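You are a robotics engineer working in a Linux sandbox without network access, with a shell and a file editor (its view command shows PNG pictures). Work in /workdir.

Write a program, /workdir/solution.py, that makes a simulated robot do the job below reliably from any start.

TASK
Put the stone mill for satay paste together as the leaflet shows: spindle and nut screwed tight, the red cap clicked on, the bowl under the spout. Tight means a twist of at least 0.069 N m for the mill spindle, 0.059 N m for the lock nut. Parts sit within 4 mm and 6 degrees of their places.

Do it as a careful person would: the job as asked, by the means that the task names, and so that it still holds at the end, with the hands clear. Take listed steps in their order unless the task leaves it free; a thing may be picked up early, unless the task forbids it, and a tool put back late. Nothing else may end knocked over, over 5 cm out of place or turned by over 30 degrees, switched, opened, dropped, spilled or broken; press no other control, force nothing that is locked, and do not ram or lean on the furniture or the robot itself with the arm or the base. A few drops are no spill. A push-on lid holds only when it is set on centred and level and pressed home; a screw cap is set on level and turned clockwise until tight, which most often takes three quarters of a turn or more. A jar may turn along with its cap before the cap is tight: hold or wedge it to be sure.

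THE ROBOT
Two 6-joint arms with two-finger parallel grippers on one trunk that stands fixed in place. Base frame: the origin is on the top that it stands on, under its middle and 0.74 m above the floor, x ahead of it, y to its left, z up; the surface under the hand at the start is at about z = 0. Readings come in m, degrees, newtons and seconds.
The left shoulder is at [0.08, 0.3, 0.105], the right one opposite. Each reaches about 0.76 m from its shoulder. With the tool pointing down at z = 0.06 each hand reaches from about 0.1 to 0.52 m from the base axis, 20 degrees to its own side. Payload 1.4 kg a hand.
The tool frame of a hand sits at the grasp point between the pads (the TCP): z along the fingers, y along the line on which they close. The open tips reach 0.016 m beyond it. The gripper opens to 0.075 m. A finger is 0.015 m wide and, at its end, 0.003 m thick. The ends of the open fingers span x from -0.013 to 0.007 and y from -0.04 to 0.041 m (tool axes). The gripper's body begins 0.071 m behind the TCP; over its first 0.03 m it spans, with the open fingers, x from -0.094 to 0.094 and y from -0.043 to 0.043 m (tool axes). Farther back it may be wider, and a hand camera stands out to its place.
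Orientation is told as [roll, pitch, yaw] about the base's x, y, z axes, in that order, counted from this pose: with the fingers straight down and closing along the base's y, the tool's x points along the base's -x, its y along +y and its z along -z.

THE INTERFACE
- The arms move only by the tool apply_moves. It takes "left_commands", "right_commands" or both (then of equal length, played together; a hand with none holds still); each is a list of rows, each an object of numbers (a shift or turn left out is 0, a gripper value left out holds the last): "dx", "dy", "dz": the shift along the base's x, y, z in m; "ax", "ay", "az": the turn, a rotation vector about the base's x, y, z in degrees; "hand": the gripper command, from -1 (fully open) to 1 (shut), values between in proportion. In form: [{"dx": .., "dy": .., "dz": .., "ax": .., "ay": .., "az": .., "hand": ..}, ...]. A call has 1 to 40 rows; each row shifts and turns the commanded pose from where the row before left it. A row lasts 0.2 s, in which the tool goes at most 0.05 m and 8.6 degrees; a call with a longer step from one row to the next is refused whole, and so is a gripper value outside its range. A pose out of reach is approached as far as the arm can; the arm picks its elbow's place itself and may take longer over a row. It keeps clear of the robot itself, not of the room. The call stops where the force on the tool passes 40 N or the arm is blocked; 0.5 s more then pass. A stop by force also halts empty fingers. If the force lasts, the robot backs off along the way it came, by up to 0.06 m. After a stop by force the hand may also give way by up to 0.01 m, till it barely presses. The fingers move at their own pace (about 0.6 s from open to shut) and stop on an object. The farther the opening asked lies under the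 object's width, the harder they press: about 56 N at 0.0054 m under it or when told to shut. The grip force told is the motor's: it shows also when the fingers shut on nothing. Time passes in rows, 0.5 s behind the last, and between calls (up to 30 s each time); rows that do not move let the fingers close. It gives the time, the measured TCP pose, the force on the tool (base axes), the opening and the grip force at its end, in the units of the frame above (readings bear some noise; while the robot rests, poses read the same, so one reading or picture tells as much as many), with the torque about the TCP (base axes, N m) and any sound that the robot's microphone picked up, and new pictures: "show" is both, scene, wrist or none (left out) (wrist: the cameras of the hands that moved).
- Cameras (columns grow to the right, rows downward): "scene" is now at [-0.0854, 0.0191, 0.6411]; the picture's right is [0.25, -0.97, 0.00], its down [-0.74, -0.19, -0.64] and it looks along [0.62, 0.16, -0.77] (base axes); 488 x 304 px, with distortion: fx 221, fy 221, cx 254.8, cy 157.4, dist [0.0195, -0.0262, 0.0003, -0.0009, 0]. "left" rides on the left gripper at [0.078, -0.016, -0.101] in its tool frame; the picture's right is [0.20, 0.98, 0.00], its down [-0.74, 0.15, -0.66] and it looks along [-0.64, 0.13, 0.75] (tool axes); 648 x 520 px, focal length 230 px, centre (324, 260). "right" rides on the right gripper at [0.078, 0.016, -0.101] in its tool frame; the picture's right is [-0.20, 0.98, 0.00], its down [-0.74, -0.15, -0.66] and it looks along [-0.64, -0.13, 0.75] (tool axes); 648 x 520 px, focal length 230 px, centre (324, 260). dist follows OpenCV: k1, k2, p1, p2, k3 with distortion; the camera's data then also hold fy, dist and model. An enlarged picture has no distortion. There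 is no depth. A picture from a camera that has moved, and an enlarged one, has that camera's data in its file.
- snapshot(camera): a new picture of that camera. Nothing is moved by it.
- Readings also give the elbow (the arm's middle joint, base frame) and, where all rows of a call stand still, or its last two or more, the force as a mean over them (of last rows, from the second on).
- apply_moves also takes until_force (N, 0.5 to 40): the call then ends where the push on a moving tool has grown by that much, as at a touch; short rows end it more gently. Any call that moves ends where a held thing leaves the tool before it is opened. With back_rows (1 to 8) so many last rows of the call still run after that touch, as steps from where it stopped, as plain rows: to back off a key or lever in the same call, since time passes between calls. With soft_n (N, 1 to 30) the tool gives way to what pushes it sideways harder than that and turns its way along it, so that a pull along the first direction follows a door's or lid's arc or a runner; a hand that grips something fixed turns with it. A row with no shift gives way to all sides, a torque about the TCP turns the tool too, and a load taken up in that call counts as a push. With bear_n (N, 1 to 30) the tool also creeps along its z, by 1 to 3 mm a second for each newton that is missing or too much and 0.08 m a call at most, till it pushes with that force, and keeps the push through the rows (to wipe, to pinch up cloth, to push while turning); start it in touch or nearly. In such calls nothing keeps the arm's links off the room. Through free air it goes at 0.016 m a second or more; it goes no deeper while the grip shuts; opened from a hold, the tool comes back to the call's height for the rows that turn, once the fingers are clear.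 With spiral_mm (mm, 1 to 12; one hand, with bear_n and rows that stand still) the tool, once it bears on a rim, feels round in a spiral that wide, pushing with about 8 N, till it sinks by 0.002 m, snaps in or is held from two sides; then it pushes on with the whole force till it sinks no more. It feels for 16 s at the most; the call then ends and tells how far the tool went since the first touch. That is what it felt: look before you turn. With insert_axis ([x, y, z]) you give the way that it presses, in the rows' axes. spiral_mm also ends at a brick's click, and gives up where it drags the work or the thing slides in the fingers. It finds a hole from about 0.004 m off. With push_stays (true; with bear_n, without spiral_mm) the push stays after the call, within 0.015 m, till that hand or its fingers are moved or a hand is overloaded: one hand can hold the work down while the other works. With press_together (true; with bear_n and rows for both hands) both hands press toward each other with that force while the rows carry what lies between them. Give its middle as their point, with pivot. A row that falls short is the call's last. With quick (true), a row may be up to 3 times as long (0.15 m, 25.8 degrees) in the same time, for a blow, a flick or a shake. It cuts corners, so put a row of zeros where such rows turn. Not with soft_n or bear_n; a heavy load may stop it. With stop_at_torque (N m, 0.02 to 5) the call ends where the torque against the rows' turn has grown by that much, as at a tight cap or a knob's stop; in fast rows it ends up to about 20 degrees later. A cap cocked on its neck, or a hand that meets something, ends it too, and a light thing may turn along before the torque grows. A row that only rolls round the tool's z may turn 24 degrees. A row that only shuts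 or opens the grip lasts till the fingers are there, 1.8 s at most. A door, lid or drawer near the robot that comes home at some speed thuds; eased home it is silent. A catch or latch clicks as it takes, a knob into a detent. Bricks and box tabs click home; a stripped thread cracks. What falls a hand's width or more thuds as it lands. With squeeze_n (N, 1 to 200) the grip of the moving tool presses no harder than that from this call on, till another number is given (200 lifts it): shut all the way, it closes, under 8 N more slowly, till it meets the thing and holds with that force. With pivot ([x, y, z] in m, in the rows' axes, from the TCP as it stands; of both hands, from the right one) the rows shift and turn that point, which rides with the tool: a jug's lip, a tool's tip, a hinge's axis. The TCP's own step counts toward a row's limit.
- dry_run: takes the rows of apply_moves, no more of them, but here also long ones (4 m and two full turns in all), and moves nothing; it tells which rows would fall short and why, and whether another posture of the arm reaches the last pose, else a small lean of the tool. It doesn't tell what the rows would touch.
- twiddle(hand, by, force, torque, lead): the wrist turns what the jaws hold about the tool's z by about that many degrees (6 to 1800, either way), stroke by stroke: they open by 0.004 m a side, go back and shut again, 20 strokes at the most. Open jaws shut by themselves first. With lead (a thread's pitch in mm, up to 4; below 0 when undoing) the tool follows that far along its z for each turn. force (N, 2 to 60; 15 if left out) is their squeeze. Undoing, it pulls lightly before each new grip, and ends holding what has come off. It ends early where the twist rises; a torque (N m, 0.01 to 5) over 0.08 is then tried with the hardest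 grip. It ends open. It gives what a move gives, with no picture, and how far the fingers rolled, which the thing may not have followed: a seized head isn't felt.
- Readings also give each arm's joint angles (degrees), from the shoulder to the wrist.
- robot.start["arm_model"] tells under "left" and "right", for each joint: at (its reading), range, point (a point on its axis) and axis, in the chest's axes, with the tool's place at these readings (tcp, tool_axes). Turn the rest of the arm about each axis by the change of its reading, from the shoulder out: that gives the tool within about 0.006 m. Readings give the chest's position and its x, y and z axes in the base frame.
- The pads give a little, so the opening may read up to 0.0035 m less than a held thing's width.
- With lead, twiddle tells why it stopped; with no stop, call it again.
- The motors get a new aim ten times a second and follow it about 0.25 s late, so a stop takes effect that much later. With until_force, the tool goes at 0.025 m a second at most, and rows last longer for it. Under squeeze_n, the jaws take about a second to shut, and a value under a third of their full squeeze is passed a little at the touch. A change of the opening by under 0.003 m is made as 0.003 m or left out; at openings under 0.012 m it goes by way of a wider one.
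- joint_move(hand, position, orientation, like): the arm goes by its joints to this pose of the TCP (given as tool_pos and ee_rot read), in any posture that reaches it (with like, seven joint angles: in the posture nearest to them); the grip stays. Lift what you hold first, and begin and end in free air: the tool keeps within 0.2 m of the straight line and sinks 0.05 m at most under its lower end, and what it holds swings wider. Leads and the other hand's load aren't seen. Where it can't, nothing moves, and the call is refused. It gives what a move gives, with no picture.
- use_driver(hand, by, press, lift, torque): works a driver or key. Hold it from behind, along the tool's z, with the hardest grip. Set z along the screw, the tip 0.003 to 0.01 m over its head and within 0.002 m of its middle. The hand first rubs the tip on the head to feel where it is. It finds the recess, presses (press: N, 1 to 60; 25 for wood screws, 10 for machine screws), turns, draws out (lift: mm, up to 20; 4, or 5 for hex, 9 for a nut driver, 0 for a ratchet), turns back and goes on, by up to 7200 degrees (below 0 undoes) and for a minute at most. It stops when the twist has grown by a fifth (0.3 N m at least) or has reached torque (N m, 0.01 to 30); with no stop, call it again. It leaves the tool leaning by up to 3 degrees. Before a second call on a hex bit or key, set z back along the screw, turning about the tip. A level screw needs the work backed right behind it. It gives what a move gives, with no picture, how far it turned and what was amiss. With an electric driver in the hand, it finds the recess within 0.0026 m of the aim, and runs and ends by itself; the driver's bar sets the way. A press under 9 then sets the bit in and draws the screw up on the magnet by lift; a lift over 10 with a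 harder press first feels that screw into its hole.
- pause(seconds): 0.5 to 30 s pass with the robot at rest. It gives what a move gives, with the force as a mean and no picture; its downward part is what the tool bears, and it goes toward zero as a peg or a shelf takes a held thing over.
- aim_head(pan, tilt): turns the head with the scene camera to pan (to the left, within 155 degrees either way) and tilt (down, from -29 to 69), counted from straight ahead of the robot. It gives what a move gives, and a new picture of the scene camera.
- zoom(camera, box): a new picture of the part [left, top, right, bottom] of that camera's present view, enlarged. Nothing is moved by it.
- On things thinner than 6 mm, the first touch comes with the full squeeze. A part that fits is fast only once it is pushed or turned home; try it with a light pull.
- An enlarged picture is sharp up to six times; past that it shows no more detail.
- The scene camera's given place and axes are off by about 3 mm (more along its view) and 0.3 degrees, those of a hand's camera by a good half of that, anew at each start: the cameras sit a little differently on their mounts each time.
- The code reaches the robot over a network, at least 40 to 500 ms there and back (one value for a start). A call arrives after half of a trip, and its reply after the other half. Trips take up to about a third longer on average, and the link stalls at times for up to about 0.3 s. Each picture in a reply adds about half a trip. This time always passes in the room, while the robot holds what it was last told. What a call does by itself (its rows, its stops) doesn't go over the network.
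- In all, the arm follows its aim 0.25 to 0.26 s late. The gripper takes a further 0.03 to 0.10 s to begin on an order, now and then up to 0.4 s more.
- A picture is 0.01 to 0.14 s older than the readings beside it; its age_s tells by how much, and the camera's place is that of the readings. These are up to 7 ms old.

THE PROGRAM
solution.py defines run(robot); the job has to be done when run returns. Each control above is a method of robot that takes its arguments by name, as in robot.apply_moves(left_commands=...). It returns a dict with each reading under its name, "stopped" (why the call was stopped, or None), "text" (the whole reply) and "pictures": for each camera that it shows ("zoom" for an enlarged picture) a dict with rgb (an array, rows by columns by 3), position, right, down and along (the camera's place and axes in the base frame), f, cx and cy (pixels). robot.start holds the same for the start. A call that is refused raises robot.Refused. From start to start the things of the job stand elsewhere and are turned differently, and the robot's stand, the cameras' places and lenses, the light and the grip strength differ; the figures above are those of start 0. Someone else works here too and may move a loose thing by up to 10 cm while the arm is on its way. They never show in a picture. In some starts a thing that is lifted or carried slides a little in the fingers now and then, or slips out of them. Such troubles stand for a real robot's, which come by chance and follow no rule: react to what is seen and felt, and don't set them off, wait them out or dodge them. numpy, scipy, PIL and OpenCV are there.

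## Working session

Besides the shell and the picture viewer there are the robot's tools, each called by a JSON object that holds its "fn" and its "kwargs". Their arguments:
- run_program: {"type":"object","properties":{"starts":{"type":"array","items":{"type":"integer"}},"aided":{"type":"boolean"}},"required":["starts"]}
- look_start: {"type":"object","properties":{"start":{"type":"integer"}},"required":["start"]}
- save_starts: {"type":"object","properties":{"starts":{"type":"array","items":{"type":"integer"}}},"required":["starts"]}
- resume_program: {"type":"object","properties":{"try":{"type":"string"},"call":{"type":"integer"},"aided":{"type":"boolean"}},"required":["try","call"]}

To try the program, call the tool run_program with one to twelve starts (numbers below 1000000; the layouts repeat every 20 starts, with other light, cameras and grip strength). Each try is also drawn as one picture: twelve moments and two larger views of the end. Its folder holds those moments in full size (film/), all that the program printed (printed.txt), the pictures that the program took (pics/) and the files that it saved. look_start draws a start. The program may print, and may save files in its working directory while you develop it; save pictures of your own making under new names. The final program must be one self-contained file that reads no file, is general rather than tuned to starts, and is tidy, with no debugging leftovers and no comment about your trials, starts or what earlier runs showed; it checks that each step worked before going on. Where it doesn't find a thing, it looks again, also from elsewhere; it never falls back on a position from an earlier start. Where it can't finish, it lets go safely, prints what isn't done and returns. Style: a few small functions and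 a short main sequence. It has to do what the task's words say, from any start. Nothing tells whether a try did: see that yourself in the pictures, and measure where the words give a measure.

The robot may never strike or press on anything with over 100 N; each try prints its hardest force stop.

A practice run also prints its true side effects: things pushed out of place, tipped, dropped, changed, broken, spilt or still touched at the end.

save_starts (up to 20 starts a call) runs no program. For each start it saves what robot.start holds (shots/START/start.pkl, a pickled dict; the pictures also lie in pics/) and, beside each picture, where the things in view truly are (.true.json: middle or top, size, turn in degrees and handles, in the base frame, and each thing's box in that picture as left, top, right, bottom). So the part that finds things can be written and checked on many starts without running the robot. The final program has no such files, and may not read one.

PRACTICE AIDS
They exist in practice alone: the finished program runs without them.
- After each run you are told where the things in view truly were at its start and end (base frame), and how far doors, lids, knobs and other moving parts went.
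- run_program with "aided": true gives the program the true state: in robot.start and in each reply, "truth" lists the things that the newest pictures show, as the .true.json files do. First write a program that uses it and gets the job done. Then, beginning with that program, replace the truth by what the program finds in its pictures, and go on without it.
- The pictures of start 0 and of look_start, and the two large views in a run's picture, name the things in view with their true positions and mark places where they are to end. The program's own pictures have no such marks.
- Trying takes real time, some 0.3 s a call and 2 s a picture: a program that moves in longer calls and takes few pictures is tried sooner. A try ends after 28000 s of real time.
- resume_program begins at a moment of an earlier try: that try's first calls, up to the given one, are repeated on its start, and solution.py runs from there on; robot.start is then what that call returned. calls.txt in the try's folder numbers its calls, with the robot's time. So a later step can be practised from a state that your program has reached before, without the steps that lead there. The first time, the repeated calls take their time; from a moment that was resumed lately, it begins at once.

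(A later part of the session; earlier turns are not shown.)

```bash
cd /workdir; cat src/1_geometry.py src/2_vision.py
```

```text
"""Puts the stone mill together as its leaflet shows.

Things are found by laying the edges of their models on the pictures. A Kalman filter keeps their
poses together with the errors of the arms and cameras, so that each look also calibrates the arm.
Lengths are in metres and angles in radians, but models and spreads are in millimetres and degrees.
"""
from collections import namedtuple
from itertools import accumulate, repeat
from operator import itemgetter

import cv2
import numpy as np
from scipy.spatial.transform import Rotation

MM, DEG = 0.001, np.pi / 180
UNITS = np.repeat([MM, DEG], 3)


class Trouble(Exception):
    """A step did not go as planned."""


# ---------------------------------------------------------------- poses

def unit(v):
    return v / (np.linalg.norm(v, axis=-1, keepdims=True) + 1e-12)


def about(axis, angles):
    """Rotation matrices about the x, y or z axis."""
    angles = np.asarray(angles, float)
    return Rotation.from_rotvec(angles.reshape(-1, 1) * np.eye(3)[axis]).as_matrix().reshape(*angles.shape, 3, 3)


def pose(place=(0, 0, 0), turn=np.eye(3)):
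    """4 x 4 poses from places and rotation matrices."""
    T = np.tile(np.eye(4), (*np.broadcast_shapes(np.shape(place)[:-1], turn.shape[:-2]), 1, 1))
    T[..., :3, :3], T[..., :3, 3] = turn, place
    return T


def inv(T):
    return np.linalg.inv(T)


def raised(T, height):
    return pose(np.multiply.outer(height, (0, 0, 1))) @ T


def put(T, points):
    """Points, as rows, carried by one pose or by each of several."""
    turned = np.asarray(points) @ np.swapaxes(T[..., :3, :3], -1, -2)
    return turned + (T[..., :3, 3] if np.ndim(points) == 1 else T[..., None, :3, 3])


def gap(A, B):
    """The shift and turn, in A's axes, that lead from pose A to pose B."""
    T = inv(A) @ B
    return np.r_[T[:3, 3], Rotation.from_matrix(T[:3, :3]).as_rotvec()]


def moved(T, step):
    return T @ pose(step[..., :3], Rotation.from_rotvec(step[..., 3:]).as_matrix())


def adjoint(T):
    """The matrix that carries a small shift and turn from T's frame to the frame that T is given in."""
    R = T[:3, :3]
    return np.block([[R, np.cross(T[:3, 3], R.T).T], [0 * R, R]])


# ---------------------------------------------------------------- shapes

Shape = namedtuple("Shape", "points tangents left right triangles blocks")


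def loft(rings, step, blocks=()):
    """The surface through a stack of closed outlines: points on its edges, with the faces on both sides."""
    a, d = rings[:-1] * MM, rings[1:] * MM
    b, c = np.roll(a, -1, 1), np.roll(d, -1, 1)
    faces = unit(np.cross(d - b, c - a))
    edges = np.concatenate([np.stack(e, -2).reshape(-1, 4, 3) for e in
                            ((a[1:], b[1:], faces[:-1], faces[1:]), (a, d, np.roll(faces, 1, 1), faces))])
    edges = edges[(edges[:, 2] * edges[:, 3]).sum(1) < 0.99999]
    count = np.ceil(np.linalg.norm(edges[:, 1] - edges[:, 0], axis=1) / (step * MM)).astype(int)
    share = np.concatenate([(np.arange(n) + 0.5) / n for n in count])[:, None]
    start, end, left, right = np.repeat(edges, count, 0).transpose(1, 0, 2)
    coarse = rings[:, ::max(1, rings.shape[1] // 24)] * MM
    a, d = coarse[:-1], coarse[1:]
    b, c = np.roll(a, -1, 1), np.roll(d, -1, 1)
    triangles = np.concatenate([np.stack(t, -2).reshape(-1, 3, 3) for t in ((a, c, b), (a, d, c))])
    return Shape(start + share * (end - start), unit(end - start), left, right, triangles, np.reshape(blocks, (-1, 7)) * MM)


def lathe(profile, x=0.0, step=2.0, sides=48):
    """A turned solid from (radius, height) pairs, listed from the top outward and down."""
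    angle = np.arange(sides) * 2 * np.pi / sides
    rings = np.array([np.c_[x + r * np.cos(angle), r * np.sin(angle), z + 0 * angle] for r, z in profile])
    walls = [(max(r, s), low, high) for (r, high), (s, low) in zip(profile, profile[1:]) if high > low + 1.3]
    return loft(rings, step, [(x - r, -r, low, x + r, r, high, r) for r, low, high in walls])


def slab(x0, x1, y0, y1, z0, z1, corner=0.0, step=4.0):
    """A box with rounded upright edges."""
    arc = np.linspace(0, np.pi / 2, 6 if corner else 1) + np.c_[0:4] * np.pi / 2
    centres = np.array([(x1, y1), (x0, y1), (x0, y0), (x1, y0)]) + corner * np.array([(-1, -1), (1, -1), (1, 1), (-1, 1)])
    outline = (centres[:, None] + corner * np.stack([np.cos(arc), np.sin(arc)], -1)).reshape(-1, 2)
    middle = 0 * outline + outline.mean(0)
    rings = np.array([np.c_[o, np.full(len(o), z)] for o, z in ((middle, z1), (outline, z1), (outline, z0), (middle, z0))])
    return loft(rings, step, (x0, y0, z0, x1, y1, z1, corner))


def hole(radius, z, x=0.0):
    return lathe([(radius, z - 0.4), (radius, z), (radius + 0.4, z)], x, sides=24)


def join(*shapes):
    return Shape(*map(np.concatenate, zip(*shapes)))


def hidden(points, eye, triangles):
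    """Which points lie behind one of the triangles, seen from the eye."""
    corners = triangles - eye
    corners = corners[np.linalg.det(corners) < -1e-13]
    rays = points - eye
    rays = rays - 1.2 * MM * unit(rays)
    u, v, w = inv(corners).astype("f4").transpose(2, 0, 1) @ rays.T.astype("f4")
    return ((u > 0) & (v > 0) & (w > 0) & (u + v + w > 1)).any(0)


def contour(shape, eye, screens=()):
    """Indices of the edge points that show from the eye: outlines and sharp creases."""
    rays = eye - shape.points
    left, right = (rays * shape.left).sum(1) > 0, (rays * shape.right).sum(1) > 0
    sharp = (shape.left * shape.right).sum(1) < 0.6
    index = np.flatnonzero((left != right) | (left & sharp))
    return index[~hidden(shape.points[index], eye, np.concatenate([shape.triangles, *screens]))]


def skin(shape, eye, screens=(), count=30):
    """Points spread over the side of a shape that shows from the eye."""
    area = (-np.linalg.det(shape.triangles - eye)).clip(0).cumsum()
    points = shape.triangles[np.searchsorted(area, (np.arange(count) + 0.5) / count * area[-1])].mean(1)
    return points[~hidden(points, eye, np.concatenate([shape.triangles, *screens]))]


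def distances(points, blocks):
    """How far each point lies outside each block (below 0: inside), with the blocks as the first axis."""
    result = []
    for block in blocks:
        x, y, z = np.moveaxis(np.abs(points - (block[:3] + block[3:6]) / 2) - (block[3:6] - block[:3]) / 2, -1, 0)
        x, y = x + block[6], y + block[6]
        side = np.hypot(x.clip(0), y.clip(0)) + np.maximum(x, y).clip(None, 0) - block[6]
        result.append(np.hypot(side.clip(0), z.clip(0)) + np.maximum(side, z).clip(None, 0))
    return np.array(result)


# ---------------------------------------------------------------- edges in pictures

TINT = np.array([[1 / 3, 1, 0], [1 / 3, -1, -1], [1 / 3, 0, 1]], "f4")


class View:
    """A picture without distortion, with its camera and its colour gradients."""

    def __init__(self, picture, camera):
        self.rgb, self.camera, self.f = picture["rgb"], camera, picture["f"]
        self.centre = np.array([picture["cx"], picture["cy"]]) - 0.5
        self.size, self.open = np.array(self.rgb.shape[1::-1]), np.ones(self.rgb.shape[:2], "u1")
        self.logs = cv2.GaussianBlur(np.log(self.rgb.astype("f4") + 15), (0, 0), 1.1)
        self.slopes = [cv2.Sobel(self.logs, -1, *d, scale=1 / 8) for d in ((1, 0), (0, 1))]
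        self.noise = max(0.006, 2.5 * float(np.median(np.linalg.norm(self.slopes[0], axis=2))))

    def pixels(self, T, points):
        local = put(inv(self.camera.pose()) @ T, points)
        return local[..., :2] / np.maximum(local[..., 2:], 1e-3) * self.f + self.centre

    def shows(self, pixels, margin=3):
        return ((pixels > margin) & (pixels < self.size - margin)).all(-1)

    def eye(self, T):
        return put(inv(T), self.camera.pose()[:3, 3])

    def ray(self, pixel):
        return self.camera.pose()[:3, :3] @ unit(np.r_[pixel - self.centre, self.f])

    def tints(self, T, points):
        """The brightness, redness and blueness at those of the points that the picture shows."""
        pixels = self.pixels(T, points)
        u, v = pixels[self.shows(pixels)].round().astype(int).T
        return self.logs[v, u] @ TINT

    def wipe(self, shape, T, screens=()):
        """Leave the edges that a shape accounts for out of all further searches."""
        index = self.outline(shape, T, screens)
        ends = [self.pixels(T, shape.points[index] + way * shape.tangents[index]) for way in (-4 * MM, 4 * MM)]
        cv2.polylines(self.open, np.stack(ends, 1).round().astype("i4"), False, 0, 4)

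    def outline(self, shape, T, screens=()):
        """Indices of the edge points that the picture shows of a shape at pose T."""
        index = contour(shape, self.eye(T), [put(inv(T), s) for s in screens])
        pixels = self.pixels(T, shape.points[index])
        u, v = pixels.round().clip(0, self.size - 1).astype(int).T
        return index[self.shows(pixels) & (self.open[v, u] > 0)]

    def trace(self, shape, T, index):
        """Pixels and normals of these edge points, and how a shift and turn of the shape moves them."""
        points = shape.points[index]
        pixels = self.pixels(T, points)
        normals = unit(self.pixels(T, points + 1e-4 * shape.tangents[index]) - pixels)[:, ::-1] * (1, -1)
        pull = np.stack([((self.pixels(T, points + 1e-5 * e) - pixels) * normals).sum(1) for e in np.eye(3)], 1) * 1e5
        return pixels, normals, np.c_[pull, np.cross(points, pull)]

    def edges_near(self, pixels, normals, reach):
        """For each pixel, the offset of the likeliest edge along its normal, and how clear that edge is."""
        offsets = np.arange(-int(reach) - 1, int(reach) + 2)
        line = (pixels[:, None] + offsets[:, None] * normals[:, None]).astype("f4")
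        gx, gy = (cv2.remap(s, line, None, cv2.INTER_LINEAR) for s in self.slopes)
        nx, ny = normals.T[..., None, None]
        steep = (np.linalg.norm(gx * nx + gy * ny, axis=-1) - 0.7 * np.linalg.norm(gx * ny - gy * nx, axis=-1)).clip(0)
        before, here, after = steep[:, :-2], steep[:, 1:-1], steep[:, 2:]
        clear = (here >= before) * (here > after) * here ** 2 / (here ** 2 + self.noise ** 2)
        best = np.argmax(clear * here ** 0.3 * np.exp(-(offsets[1:-1] / reach) ** 2), 1)
        before, here, after, clear = (a[np.arange(len(best)), best] for a in (before, here, after, clear))
        return offsets[best + 1] + np.clip((after - before) / (4 * here - 2 * before - 2 * after + 1e-9), -0.5, 0.5), clear

    def edge_maps(self, slack):
        """For eight directions, how clearly an edge of that direction lies within slack pixels."""
        gx, gy = self.slopes
        xx, xy, yy = (gx * gx).sum(2), (gx * gy).sum(2), (gy * gy).sum(2)
        maps = []
        for c, s in about(2, np.arange(8) * np.pi / 8)[:, :2, 0].astype("f4"):
            along = np.abs(c * c * xx + 2 * c * s * xy + s * s * yy)
            steep = (np.sqrt(along) - 1.5 * np.sqrt(np.abs(xx + yy - along))).clip(0) ** 2
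            clear = cv2.dilate(self.open * steep / (steep + self.noise ** 2), np.ones((2 * slack + 1,) * 2))
            maps.append(cv2.blur(clear, (slack + 1 | 1,) * 2))
        return np.array(maps)


Fit = namedtuple("Fit", "pose score information count")


def fit(view, shape, T, prior, doubt, screens=(), reaches=(8, 6, 4, 3, 2)):
    """Move a shape from pose T till its edges lie on the picture's, held to the prior pose by its covariance."""
    stiffness = inv(doubt)
    for turn, reach in enumerate(reaches):
        if turn % 2 == 0:
            index = view.outline(shape, T, screens)
        if len(index) < 8:
            return Fit(prior, 0.0, 0 * doubt, 0)
        pixels, normals, slope = view.trace(shape, T, index)
        offset, clear = view.edges_near(pixels, normals, reach)
        step = np.zeros(6)
        for width in (1.0, 0.5, 0.3, 0.3):
            weight = clear / (1 + ((offset - slope @ step) / max(width * reach, 0.7)) ** 2) ** 2
            weighted = slope.T * weight * min(1, 60 / len(index)) / max(1, reach / 3) ** 2
            step = np.linalg.solve(weighted @ slope + stiffness, weighted @ offset + stiffness @ gap(T, prior))
        T = moved(T, step)
    return Fit(T, np.mean(clear * np.exp(-((offset - slope @ step) / 1.5) ** 2)), weighted @ slope, len(index))


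def directions(normals):
    return np.round(np.arctan2(normals[..., 1], normals[..., 0]) * 8 / np.pi).astype(int) % 8


def guesses(view, shape, T, doubt, index, reach, count=5):
    """The poses, among those that the doubt allows, at which the shape meets most edges."""
    index, slack = index[::1 + len(index) // 150], 2 + reach // 25
    steps = np.r_[[np.zeros(6)], np.random.default_rng(0).multivariate_normal(np.zeros(6), doubt, 300)]
    poses = moved(T, steps[np.argsort(((steps @ inv(doubt)) * steps).sum(1))])
    pixels = view.pixels(poses, shape.points[index])
    shifts = pixels.mean(1) - pixels[0].mean(0)
    pixels -= shifts[:, None]
    margin = 2 * reach + 1
    maps = np.pad(view.edge_maps(slack), ((0, 0), (margin, margin), (margin, margin)), constant_values=0.1)
    camera = view.camera.pose()
    scale = put(inv(camera) @ T, shape.points[index])[:, 2].mean() / view.f
    found, tried = [], np.zeros(len(poses), bool)
    for _ in range(25):
        k = np.argmin(tried)
        tried |= np.linalg.norm(pixels - pixels[k], axis=2).mean(1) < slack
        origins = (pixels[k].round().astype(int) + margin - reach).clip(0, view.size + margin - 1)
        votes = sum(maps[d, v:v + margin, u:u + margin] for d, (u, v) in zip(directions(view.trace(shape, poses[k], index)[1]), origins))
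        for v, u in np.argwhere((votes == cv2.dilate(votes, np.ones((9, 9)))) & (votes > 0.7 * votes.max())):
            found.append((votes[v, u], camera[:3, :2] @ ((u - reach, v - reach) - shifts[k]) * scale, k))
        if tried.all():
            break
    return [pose(shift) @ poses[k] for _, shift, k in sorted(found, key=lambda f: -f[0])[:count]]


def mosaic(tiles):
    """One picture from enlarged parts of the same view."""
    f = min(tile["f"] for tile in tiles)
    boxes = np.array([(np.outer((0, 1), tile["rgb"].shape[1::-1]) - (tile["cx"], tile["cy"])) * f / tile["f"] for tile in tiles])
    centre = -boxes[:, 0].min(0)
    rgb = np.full((*(boxes[:, 1].max(0) + centre)[::-1].astype(int), 3), tiles[0]["rgb"].mean(), "u1")
    for tile, corner in zip(tiles, boxes[:, 0] + centre):
        scale = f / tile["f"]
        cv2.warpAffine(tile["rgb"], np.c_[scale * np.eye(2), corner + (scale - 1) / 2], rgb.shape[1::-1], rgb, borderMode=cv2.BORDER_TRANSPARENT)
    return {"rgb": rgb, "f": f, "cx": centre[0], "cy": centre[1]}


def camera_pose(picture):
    axes = np.column_stack([picture[k] for k in ("right", "down", "along")])
    return pose(picture["position"], Rotation.from_matrix(axes).as_matrix())


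# ---------------------------------------------------------------- what is known, and how well

class Body:
    """Something with a pose on its parent, and perhaps a shape."""

    def __init__(self, name="", shape=None):
        self.name, self.shape, self.parent, self.local = name, shape, None, np.eye(4)

    def pose(self):
        return self.parent.pose() @ self.local if self.parent else self.local

    def screws(self):
        """How its six unknowns move it, in the room's frame."""
        return adjoint(self.pose())

    def nudge(self, step):
        self.local = moved(self.local, step)


class Belief:
    """A Kalman filter over a tree of bodies, with six unknowns for each."""

    def __init__(self):
        self.cells, self.doubt = {}, np.zeros((0, 0))

    def fix(self, body, parent, T, spread, frame=None):
        """Forget what is known of a body, and put it on a parent at pose T."""
        if body not in self.cells:
            self.cells[body] = slice(len(self.doubt), len(self.doubt) + 6)
            self.doubt = np.pad(self.doubt, (0, 6))
        body.parent, body.local = parent, inv(parent.pose()) @ T if parent else T
        self.doubt[self.cells[body]] = self.doubt[:, self.cells[body]] = 0
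        self.loosen(body, spread, frame)
        return body

    def loosen(self, body, spread, frame=None):
        """Allow that a body has moved by the spread, along and about the axes of the frame or its own."""
        root = (np.eye(6) if frame is None else adjoint(inv(body.pose()) @ frame)) * spread * UNITS
        self.doubt[self.cells[body], self.cells[body]] += root @ root.T

    def between(self, body, other):
        """How the unknowns move a body against another, in its own frame."""
        slope, into = np.zeros((6, len(self.doubt))), adjoint(inv(body.pose()))
        for link, sign in ((body, 1), (other, -1)):
            while link:
                slope[:, self.cells[link]] += sign * into @ link.screws()
                link = link.parent
        return slope

    def measure(self, view, body, screens=(), least=0.45):
        """Look for a body where it is thought to be. Learn from it if it is there; return how well it fits."""
        T, slope = body.pose(), self.between(body, view.camera)
        index = view.outline(body.shape, T, screens)
        if len(index) < 12:
            return 0.0
        depth = np.r_[view.eye(T), 0, 0, 0] * 0.1 * MM / np.ptp(body.shape.points[index], axis=0).max()
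        doubt = slope @ self.doubt @ slope.T + np.diag((0.1 * UNITS) ** 2) + np.outer(depth, depth)
        pull = view.trace(body.shape, T, index)[2]
        reach = int(4 + 4 * np.sqrt(np.percentile(((pull @ doubt) * pull).sum(1), 80)))
        starts = [T] + (guesses(view, body.shape, T, doubt, index, min(reach, 120)) if reach > 7 else [])
        reaches = np.geomspace(np.clip(reach / 3, 5, 12), 2, 7)
        fits = [fit(view, body.shape, start, T, doubt, screens, reaches) for start in starts]
        surprises = [gap(T, f.pose) @ np.linalg.solve(doubt, gap(T, f.pose)) for f in fits]
        best, surprise = max(zip(fits, surprises), key=lambda pair: pair[0].score - 0.004 * pair[1])
        score = best.score - 0.004 * max(0, surprise - 20)
        if score >= least:
            gain = self.doubt @ slope.T @ inv(doubt)
            self.doubt -= gain @ (doubt - inv(inv(doubt) + best.information)) @ gain.T
            self.doubt = (self.doubt + self.doubt.T) / 2
            steps = gain @ gap(T, best.pose)
            for other, cells in self.cells.items():
                other.nudge(steps[cells])
        return score
```

```bash
cd /workdir; cat src/3_models.py src/4_arm.py
```

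```text
# ---------------------------------------------------------------- the kit and the robot

def ring(inner, outer, height, edge):
    return lathe([(inner, height / 2), (inner, height), (outer - edge, height), (outer, height - edge), (outer, edge),
                  (outer - edge, 0), (inner, 0), (inner, height / 2)])


# The mill's origin is the top middle of the lower stone, the board's the middle of its underside; x runs along the spout.
MILL = join(lathe([(0, 0), (46.9, 0), (46.9, -19.7), (72.9, -19.7), (72.9, -8.9), (83, -8.9), (83, -24), (0, -24)], step=12),
            hole(3.9, 0.01), slab(-49, 49, -49, 49, -76, -24, step=8), slab(-90, 180, -85, 85, -89.6, -76, 10.6, step=8),
            *[slab(83, 108.8, y, y + 7.3, -26.6, -8.9, step=7) for y in (-15.1, 7.8)],
            *[slab(89.7, 130.8, y, y + 9.6, -76, -71.8, step=8) for y in (-29.2, 19.6)])
BOARD = join(slab(-410, 410, -170, 170, 0, 9, step=12), slab(-385.5, -195.5, 82, 118, 9, 27, step=6),
             *[slab(x - 6, x + 6, -120, -80, 9, 16, step=8) for x in (-200, -135)],
             *[slab(x - 4, x + 4, -132, -88, 9, 16, step=8) for x in (235, 302)])
BOARD_TOP, MILL_TOP, PITCH = 9 * MM, 99 * MM, 1.25 * MM


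class Seat:
    """A place on a host that takes a part. Counted outward from it: where the way in begins, how far a part must get, and where it stops."""

    def __init__(self, host, place, entry, home, stop=-20, way=(0, 0, 1), turn=np.eye(3), gate=None):
        self.host, self.place, self.entry, self.home, self.stop = host, np.multiply(place, MM), entry * MM, home * MM, stop * MM
        self.way, self.turn, self.stages = unit(np.array(way)), turn, [gate, self] if gate else [self]

    def pose(self, spin=0.0, out=0.0):
        """A part's pose in the seat, or some way out of it."""
        return self.host.pose() @ pose(self.place + out * self.way, self.turn @ about(2, spin))

    def hover(self, spin=0.0):
        """A part's pose well above the way in."""
        return raised(self.stages[0].pose(spin, self.stages[0].entry), 0.025)

    def outward(self):
        return self.host.pose()[:3, :3] @ self.way

    def out(self, part):
        return (part.pose() - self.pose())[:3, 3] @ self.outward()

    def spin(self, part):
        return np.arctan2(*(inv(self.pose()) @ part.pose())[1::-1, 0])


# Colours as they compare with the board's: the logarithms of brightness, red over green and blue over green.
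TINTS = {"spindle": (-0.25, -0.06, 0.05), "brass ring": (-0.4, 0.09, -0.6), "upper stone": (-0.2, -0.13, 0.18), "crank arm": (-0.4, 0.13, 0.1),
         "drive peg": (-0.3, 0.08, -0.22), "white washer": (0.35, -0.14, 0.2), "lock nut": (0, -0.15, 0.2), "crank grip": (-0.3, 0.1, -0.23),
         "red cap": (-0.4, 0.52, 0.12), "feed hopper": (-0.8, 0.5, -0.2), "bowl": (-0.2, -0.15, 0.33)}


class Part(Body):
    """A part to be fitted, with the point and width to grip it by. Its origin is the middle of its underside, its z its axis."""

    def __init__(self, name, shape, hold, width, seat, squeeze=40, keyed=False, screwed=False):
        super().__init__(name, shape)
        self.hold, self.width, self.seat, self.squeeze = np.multiply(hold, MM), width * MM, seat, squeeze
        self.height, self.keyed, self.screwed, self.fast = shape.points[:, 2].max(), keyed, screwed, False

    def fitted(self):
        return self.parent is self.seat.host


def kit(mill):
    """The parts, in the leaflet's order."""
    spindle = Part("spindle", lathe([(0, 92), (3.1, 92), (3.6, 91.3), (3.6, 76), (5.2, 76), (6, 75.2), (6, 10.5), (5.5, 10), (3.7, 10),
                                     (3.7, 1), (3, 0), (0, 0)], step=3), (0, 0, 40), 12, Seat(mill, (0, 0, -10), 10, 11.5), screwed=True)
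    brass = Part("brass ring", ring(6.5, 13, 5, 0.7), (0, 0, 5.2), 26, Seat(spindle, (0, 0, 10), 82, 8))
    stone = Part("upper stone", join(lathe([(0, 49), (25.8, 49), (25.8, 33), (47, 33), (47, 0), (0, 0)], step=7), hole(6.6, 49),
                                     hole(5.1, 33, 38), hole(6.5, 33, -37)), (0, 0, 42), 51.6, Seat(spindle, (0, 0, 10.5), 81.5, 4), 200, True)
    crank = Part("crank arm", join(slab(-16, 106, -14, 14, 0, 12, 10), hole(6.5, 12), hole(4.4, 12, 38),
                                   lathe([(0, 69), (3, 69), (4, 68), (4, 12)], 90, 3, 24)), (90, 0, 40), 8, Seat(spindle, (0, 0, 59.5), 32.5, 7), 40, True)
    peg = Part("drive peg", lathe([(0, 53), (6.9, 53), (7.9, 51.9), (7.9, 40), (3.9, 40), (3.9, 1.9), (2.6, 0), (0, 0)]),
               (0, 0, 46), 16, Seat(stone, (38, 0, 21), 12, 4, gate=Seat(crank, (38, 0, -1), 13, 6, 2)))
    washer = Part("white washer", ring(6.5, 12.5, 4, 0.5), (0, 0, 5.2), 25, Seat(spindle, (0, 0, 71.5), 20.5, 8))
    nut = Part("lock nut", lathe([(4.2, 7), (4.2, 14), (12.9, 14), (13.5, 13.4), (13.5, 5.6), (12.9, 5), (8.5, 5), (8.5, 0.5), (8, 0), (4.2, 0), (4.2, 7)]),
               (0, 0, 9), 27, Seat(spindle, (0, 0, 76), 16, 11.5), 20, screwed=True)
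    grip = Part("crank grip", lathe([(4.35, 24), (4.35, 48), (9.4, 48), (10.4, 47), (12.1, 26.4), (12.1, 21.6), (10.4, 1), (9.4, 0), (4.35, 0), (4.35, 24)]),
                (0, 0, 24), 24, Seat(crank, (90, 0, 12), 57, 6))
    cap = Part("red cap", lathe([(0, 14), (6, 13.4), (9, 11.5), (9, 0.4), (8.6, 0), (4, 0), (4, 8), (0, 8)]), (0, 0, 7), 18, Seat(crank, (90, 0, 61), 8, 6))
    hopper = Part("feed hopper", lathe([(4, 30), (17.8, 60), (18.8, 52), (8.3, 31.8), (8.3, 12), (5.7, 12), (5.7, 1.8), (4.7, 0), (3.5, 0), (3.5, 20)]),
                  (0, 0, 54), 37, Seat(stone, (-37, 0, 21), 12, 4), 15)
    bowl = Part("bowl", lathe([(0, 7), (20, 10), (25.5, 32), (28, 32), (25.8, 15.5), (24.3, 11.9), (18.6, 5), (18.6, 0), (0, 0)], step=4),
                (0, 0, 27), 56, Seat(mill, (122, 0, -76), 24, 2, 0.5, (1, 0, 0.12)), 15)
    return [spindle, brass, stone, crank, peg, washer, nut, grip, cap, hopper, bowl]


DOWN = np.diag([-1.0, 1.0, -1.0])
SHOULDER, UPPER_ARM, FOREARM, WRIST_LINK = np.array([0.02, 0, 0.1049]), 0.264, 0.2523, 0.074
LIMITS = np.array([[-140, -28, 30, -11.8, -88, -118], [140, 165, 160, 164, 88, 118]]) * DEG
# In the tool's frame: where the wrist's axes meet, and the point of the pads that pinches.
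WRIST, PINCH = np.array([-44, 0, -166.3]) * MM, np.array([4, 0, 12.3]) * MM
WIDEST = 75 * MM
# Cuts through a finger from its tip up: z, x of its back, y of its inner and outer face. Its front is at x = 7.
FINGER = np.array([(16.2, -3.3, 0, 2.7), (7.8, -11.9, 0, 4.3), (-10.9, -28.8, 0.85, 7.5), (-52.7, -66.2, 3.45, 25.1), (-58, -66, 4, 25.5)])
CARRIAGE, LIMB = slab(-80, -25, -55, 55, -100, -51), slab(-30, 270, -30, 30, -32, 32, step=30)
# Balls that cover the gripper's body and the left hand's camera: x, y, z, radius.
BALLS = np.array([(x, y, -78, 24) for x in (-70, -42, -14) for y in (-38, 0, 38)] + [(-44, 0, z, 34) for z in (-115, -145, -175)]
                 + [(86, -17, -110, 21), (55, -12, -135, 14), (20, -6, -150, 14)]) * MM


def fingers(opening, margin=0.0):
    half, front = opening / MM / 2, 7 + margin
    rings = np.array([[(front, half + near, z), (front, half + far, z), (back, half + far, z), (back, half + near, z)]
                      for z, back, near, far in FINGER + margin * np.array([1, -1, 0, 1])])
    rings = np.r_[[0 * rings[0] + rings[0].mean(0)], rings]
    return join(loft(rings, 3), loft(rings[:, ::-1] * (1, -1, 1), 3))


def finger_balls(opening):
    balls = []
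    for z in (14.7, 10, 4, -3, -11, -21, -33, -47):
        back, near, far = (np.interp(-z, -FINGER[:, 0], column) for column in FINGER.T[1:])
        radius = (far - near) / 2
        balls += [(x, side * (opening / MM / 2 + near + radius), z, radius) for x in np.linspace(back + radius, 7 - radius, 4) for side in (1, -1)]
    return np.array(balls) * MM


def aim(heading, lean):
    """The tool's orientation with level jaws, the fingers leaning from straight down toward the heading."""
    return about(2, heading) @ about(1, -np.asarray(lean)) @ DOWN


def joints(T):
    """Joint angles for tool poses over the arm's foot: swing, upper arm, elbow, wrist pitch, wrist yaw, roll."""
    x, y, z = np.moveaxis(put(T, WRIST), -1, 0)
    R = about(2, -np.arctan2(y, x)) @ T[..., :3, :3]
    pitch = np.arctan2(R[..., 0, 2], -R[..., 2, 2])
    R = about(1, pitch) @ R
    out, up = np.hypot(x, y) - SHOULDER[0] - WRIST_LINK * np.sin(pitch), z - SHOULDER[2] + WRIST_LINK * np.cos(pitch)
    elbow = np.arccos(np.clip((UPPER_ARM ** 2 + FOREARM ** 2 - out ** 2 - up ** 2) / (2 * UPPER_ARM * FOREARM), -1, 1))
    lift = np.arctan2(up, out) + np.arctan2(FOREARM * np.sin(elbow), UPPER_ARM - FOREARM * np.cos(elbow))
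    return np.stack([np.arctan2(y, x), lift, elbow, pitch - lift - elbow + np.pi, np.arcsin(R[..., 1, 2].clip(-1, 1)),
                     np.arctan2(R[..., 0, 1], -R[..., 0, 0])], -1)


def links(q):
    """The frames of the six joints, and the tool's pose, over the arm's foot."""
    q = np.moveaxis(q, -1, 0)
    steps = [pose(turn=about(2, q[0])), pose(SHOULDER, about(1, -q[1])), pose((UPPER_ARM, 0, 0), about(1, np.pi - q[2])),
             pose((FOREARM, 0, 0), about(1, -q[3])), pose((0, 0, -WRIST_LINK), about(0, q[4])), pose(turn=DOWN @ about(2, q[5])), pose(-WRIST)]
    return list(accumulate(steps, np.matmul))


# ---------------------------------------------------------------- an arm

class Arm(Body):
    """One arm with its hand and camera. Its own unknowns are the offsets of its joints."""

    def __init__(self, shop, name):
        super().__init__(name)
        self.shop, self.offsets, self.q, self.held, self.heard = shop, np.zeros(6), None, None, ""
        start, belief = shop.robot.start, shop.belief
        self.foot = pose((*start["arm_model"][name]["point"][0][:2], 0))
        self.side = np.sign(self.foot[1, 3])
        self.rest = pose((0.40, self.side * 0.33, 0.40), aim(self.side * 5 * DEG, 75 * DEG))
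        belief.fix(self, belief.fix(Body(), None, self.foot, (5, 5, 3, 0.2, 0.2, 0.4)), self.foot, [2] * 6)
        self.hand = belief.fix(Body("fingers"), self, self.pose(), (1.5, 1.5, 1.5, 0.5, 0.5, 1))
        self.read(start)
        self.tare()
        self.camera = belief.fix(Body(name), self.hand, camera_pose(start["pictures"][name]), (1.8, 1.8, 1.8, 0.2, 0.2, 0.2))

    def screws(self):
        frames = self.parent.pose() @ links(self.q + self.offsets)[:6]
        axes = frames[range(6), :3, (2, 1, 1, 1, 0, 2)]
        return np.c_[np.cross(frames[:, :3, 3], axes), axes].T * (1, -1, -1, -1, 1, 1) * DEG / UNITS

    def nudge(self, step):
        self.offsets += step * DEG / UNITS
        self.local = links(self.q + self.offsets)[-1]

    def read(self, reply):
        turn = Rotation.from_euler("xyz", reply[self.name + "_ee_rot"], degrees=True).as_matrix()
        q = joints(inv(self.foot) @ pose(reply[self.name + "_tool_pos"], turn @ DOWN))
        way = 0 if self.q is None else min(1, np.linalg.norm(q - self.q))
        self.q, self.opening = q, reply[self.name + "_opening"]
        self.nudge(np.zeros(6))
        self.shop.belief.loosen(self.hand, np.repeat([1, 0.25], 3) * (0.2 + 1.1 * np.sqrt(way)))
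        self.hand.shape = fingers(self.opening)

    def solve(self, T):
        """The joint readings at which the hand is at these poses."""
        return joints(inv(self.parent.pose()) @ T @ inv(self.hand.local)) - self.offsets

    def balls(self, q, opening, load=None):
        """Centres and radii of balls that cover the arm, and what it holds, at these joint readings."""
        frames = [self.parent.pose() @ frame for frame in links(q + self.offsets)]
        hand = np.r_[finger_balls(opening), BALLS * (1, self.side, 1, 1)]
        if load:
            points = put(load.local, load.shape.points[::1 + len(load.shape.points) // 60])
            hand = np.r_[hand, np.c_[points, np.full(len(points), 2 * MM)]]
        forearm = np.linspace((0, 0, 0), (FOREARM, 0, 0), 5)
        centres = np.concatenate([put(frames[-1] @ self.hand.local, hand[:, :3]), put(frames[2], forearm)], -2)
        return centres, np.r_[hand[:, 3], [0.05] * 5]

    def strain(self, q):
        """A cost for postures near the joints' limits or with a twisted wrist; infinite beyond the limits."""
        slack = np.minimum(q - LIMITS[0], LIMITS[1] - q) / DEG
        cost = ((1 - slack / 14).clip(0) ** 2).sum(-1) + 0.15 * (q[..., 4:] ** 2).sum(-1)
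        return np.where(slack.min(-1) > 2.5, cost, np.inf)

    def bend(self, T):
        """The pose that pinches at the same point, leant and turned no more than the arm needs to reach it."""
        lean, turn = np.mgrid[-45:46:5, -30:31:5].reshape(2, -1) * DEG
        poses = pose(put(T, PINCH), about(2, turn) @ T[:3, :3] @ about(1, lean)) @ pose(-PINCH)
        return poses[np.argmin(self.strain(self.solve(poses)).clip(1.2, 99) + 0.3 * np.hypot(lean, 2 * turn))]

    def command(self, rows, **options):
        reply = self.shop.robot.apply_moves(**{self.name + "_commands": rows}, **options)
        self.read(reply)
        self.heard += reply.get("heard") or ""
        return reply

    def follow(self, path, pace=0.03, **options):
        """Move through a path of joint readings, by at most the pace in each row."""
        poses, rows = links(np.vstack([self.q, path]))[-1], []
        for A, B in zip(poses, poses[1:]):
            step = (gap(A, B).reshape(2, 3) @ A[:3, :3].T) / [[1], [DEG]]
            count = int(max(np.linalg.norm(step, axis=1) / (pace, 8))) + 1
            rows += [dict(zip(("dx", "dy", "dz", "ax", "ay", "az"), (step.ravel() / count).tolist()))] * count
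        self.sent = pose(self.sent[:3, 3] + poses[-1, :3, 3] - poses[0, :3, 3], poses[-1, :3, :3] @ poses[0, :3, :3].T @ self.sent[:3, :3])
        for first in range(0, len(rows), 40):
            reply = self.command(rows[first:first + 40], **options)
            if reply["stopped"]:
                self.tare()
                break
        return reply

    def tare(self):
        """Take the hand to be free of pressure as it stands."""
        self.sent = links(self.q)[-1]

    def pressure(self):
        """How far the command has run ahead of the hand."""
        return (self.sent - links(self.q)[-1])[:3, 3]

    def relax(self):
        self.follow(2 * self.q - joints(self.sent))

    def settle(self, T, within=0.7 * MM, pace=0.012):
        """Go straight to a pose, and correct what the soft joints leave."""
        for gain in (1, 0.8, 0.7, 0.6, 0.6, 0.6, 0.5):
            if self.follow([self.q + gain * (self.solve(T) - self.q)] * 3, pace)["stopped"]:
                raise Trouble("the arm met something")
            miss = gap(self.hand.pose(), T)
            if np.linalg.norm(miss[:3]) < within and np.linalg.norm(miss[3:]) < within * 1.2 * DEG / MM:
                break

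    def travel(self, T):
        """Go to a far pose by the joints, in a bow that keeps clear of everything."""
        goal, share = self.solve(T), np.linspace(0, 1, 21)[1:, None]
        if (np.abs(goal - goal.clip(*LIMITS)) > 2 * DEG).any():
            raise Trouble("the place is out of reach")
        bows = np.r_[[np.zeros(6)], self.shop.random.normal((0, 14, -4, 0, 0, 0), (12, 14, 16, 14, 10, 8), (70, 6)) * DEG]
        paths = self.q + (goal - self.q) * (3 - 2 * share) * share ** 2 + bows[:, None] * np.sin(np.pi * share).clip(0) ** 1.2
        paths = paths.clip(np.min([LIMITS[0] + 3 * DEG, goal, self.q], 0), np.max([LIMITS[1] - 3 * DEG, goal, self.q], 0))
        gaps = self.shop.clearances(self, *self.balls(paths, self.opening, self.held))
        cost = ((1 - gaps / 0.035).clip(0) ** 3).sum((0, 2)) + 50 * (gaps.min(0) < 0).sum(1) + np.linalg.norm(bows, axis=1)
        cost += 0.3 * self.strain(paths).clip(0, 3).sum(1) + (paths[..., 2] - 140 * DEG).clip(0).sum(1) * 3
        if self.follow(paths[np.argmin(cost)], 0.04)["stopped"]:
            raise Trouble("the arm was stopped on its way")

    def open(self, opening):
        self.command([{"hand": float(np.clip(1 - 2 * opening / WIDEST, -1, 1))}])

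    def shut(self, squeeze):
        self.tare()
        self.heard = ""
        self.command([{"hand": 1.0}], squeeze_n=squeeze)
```

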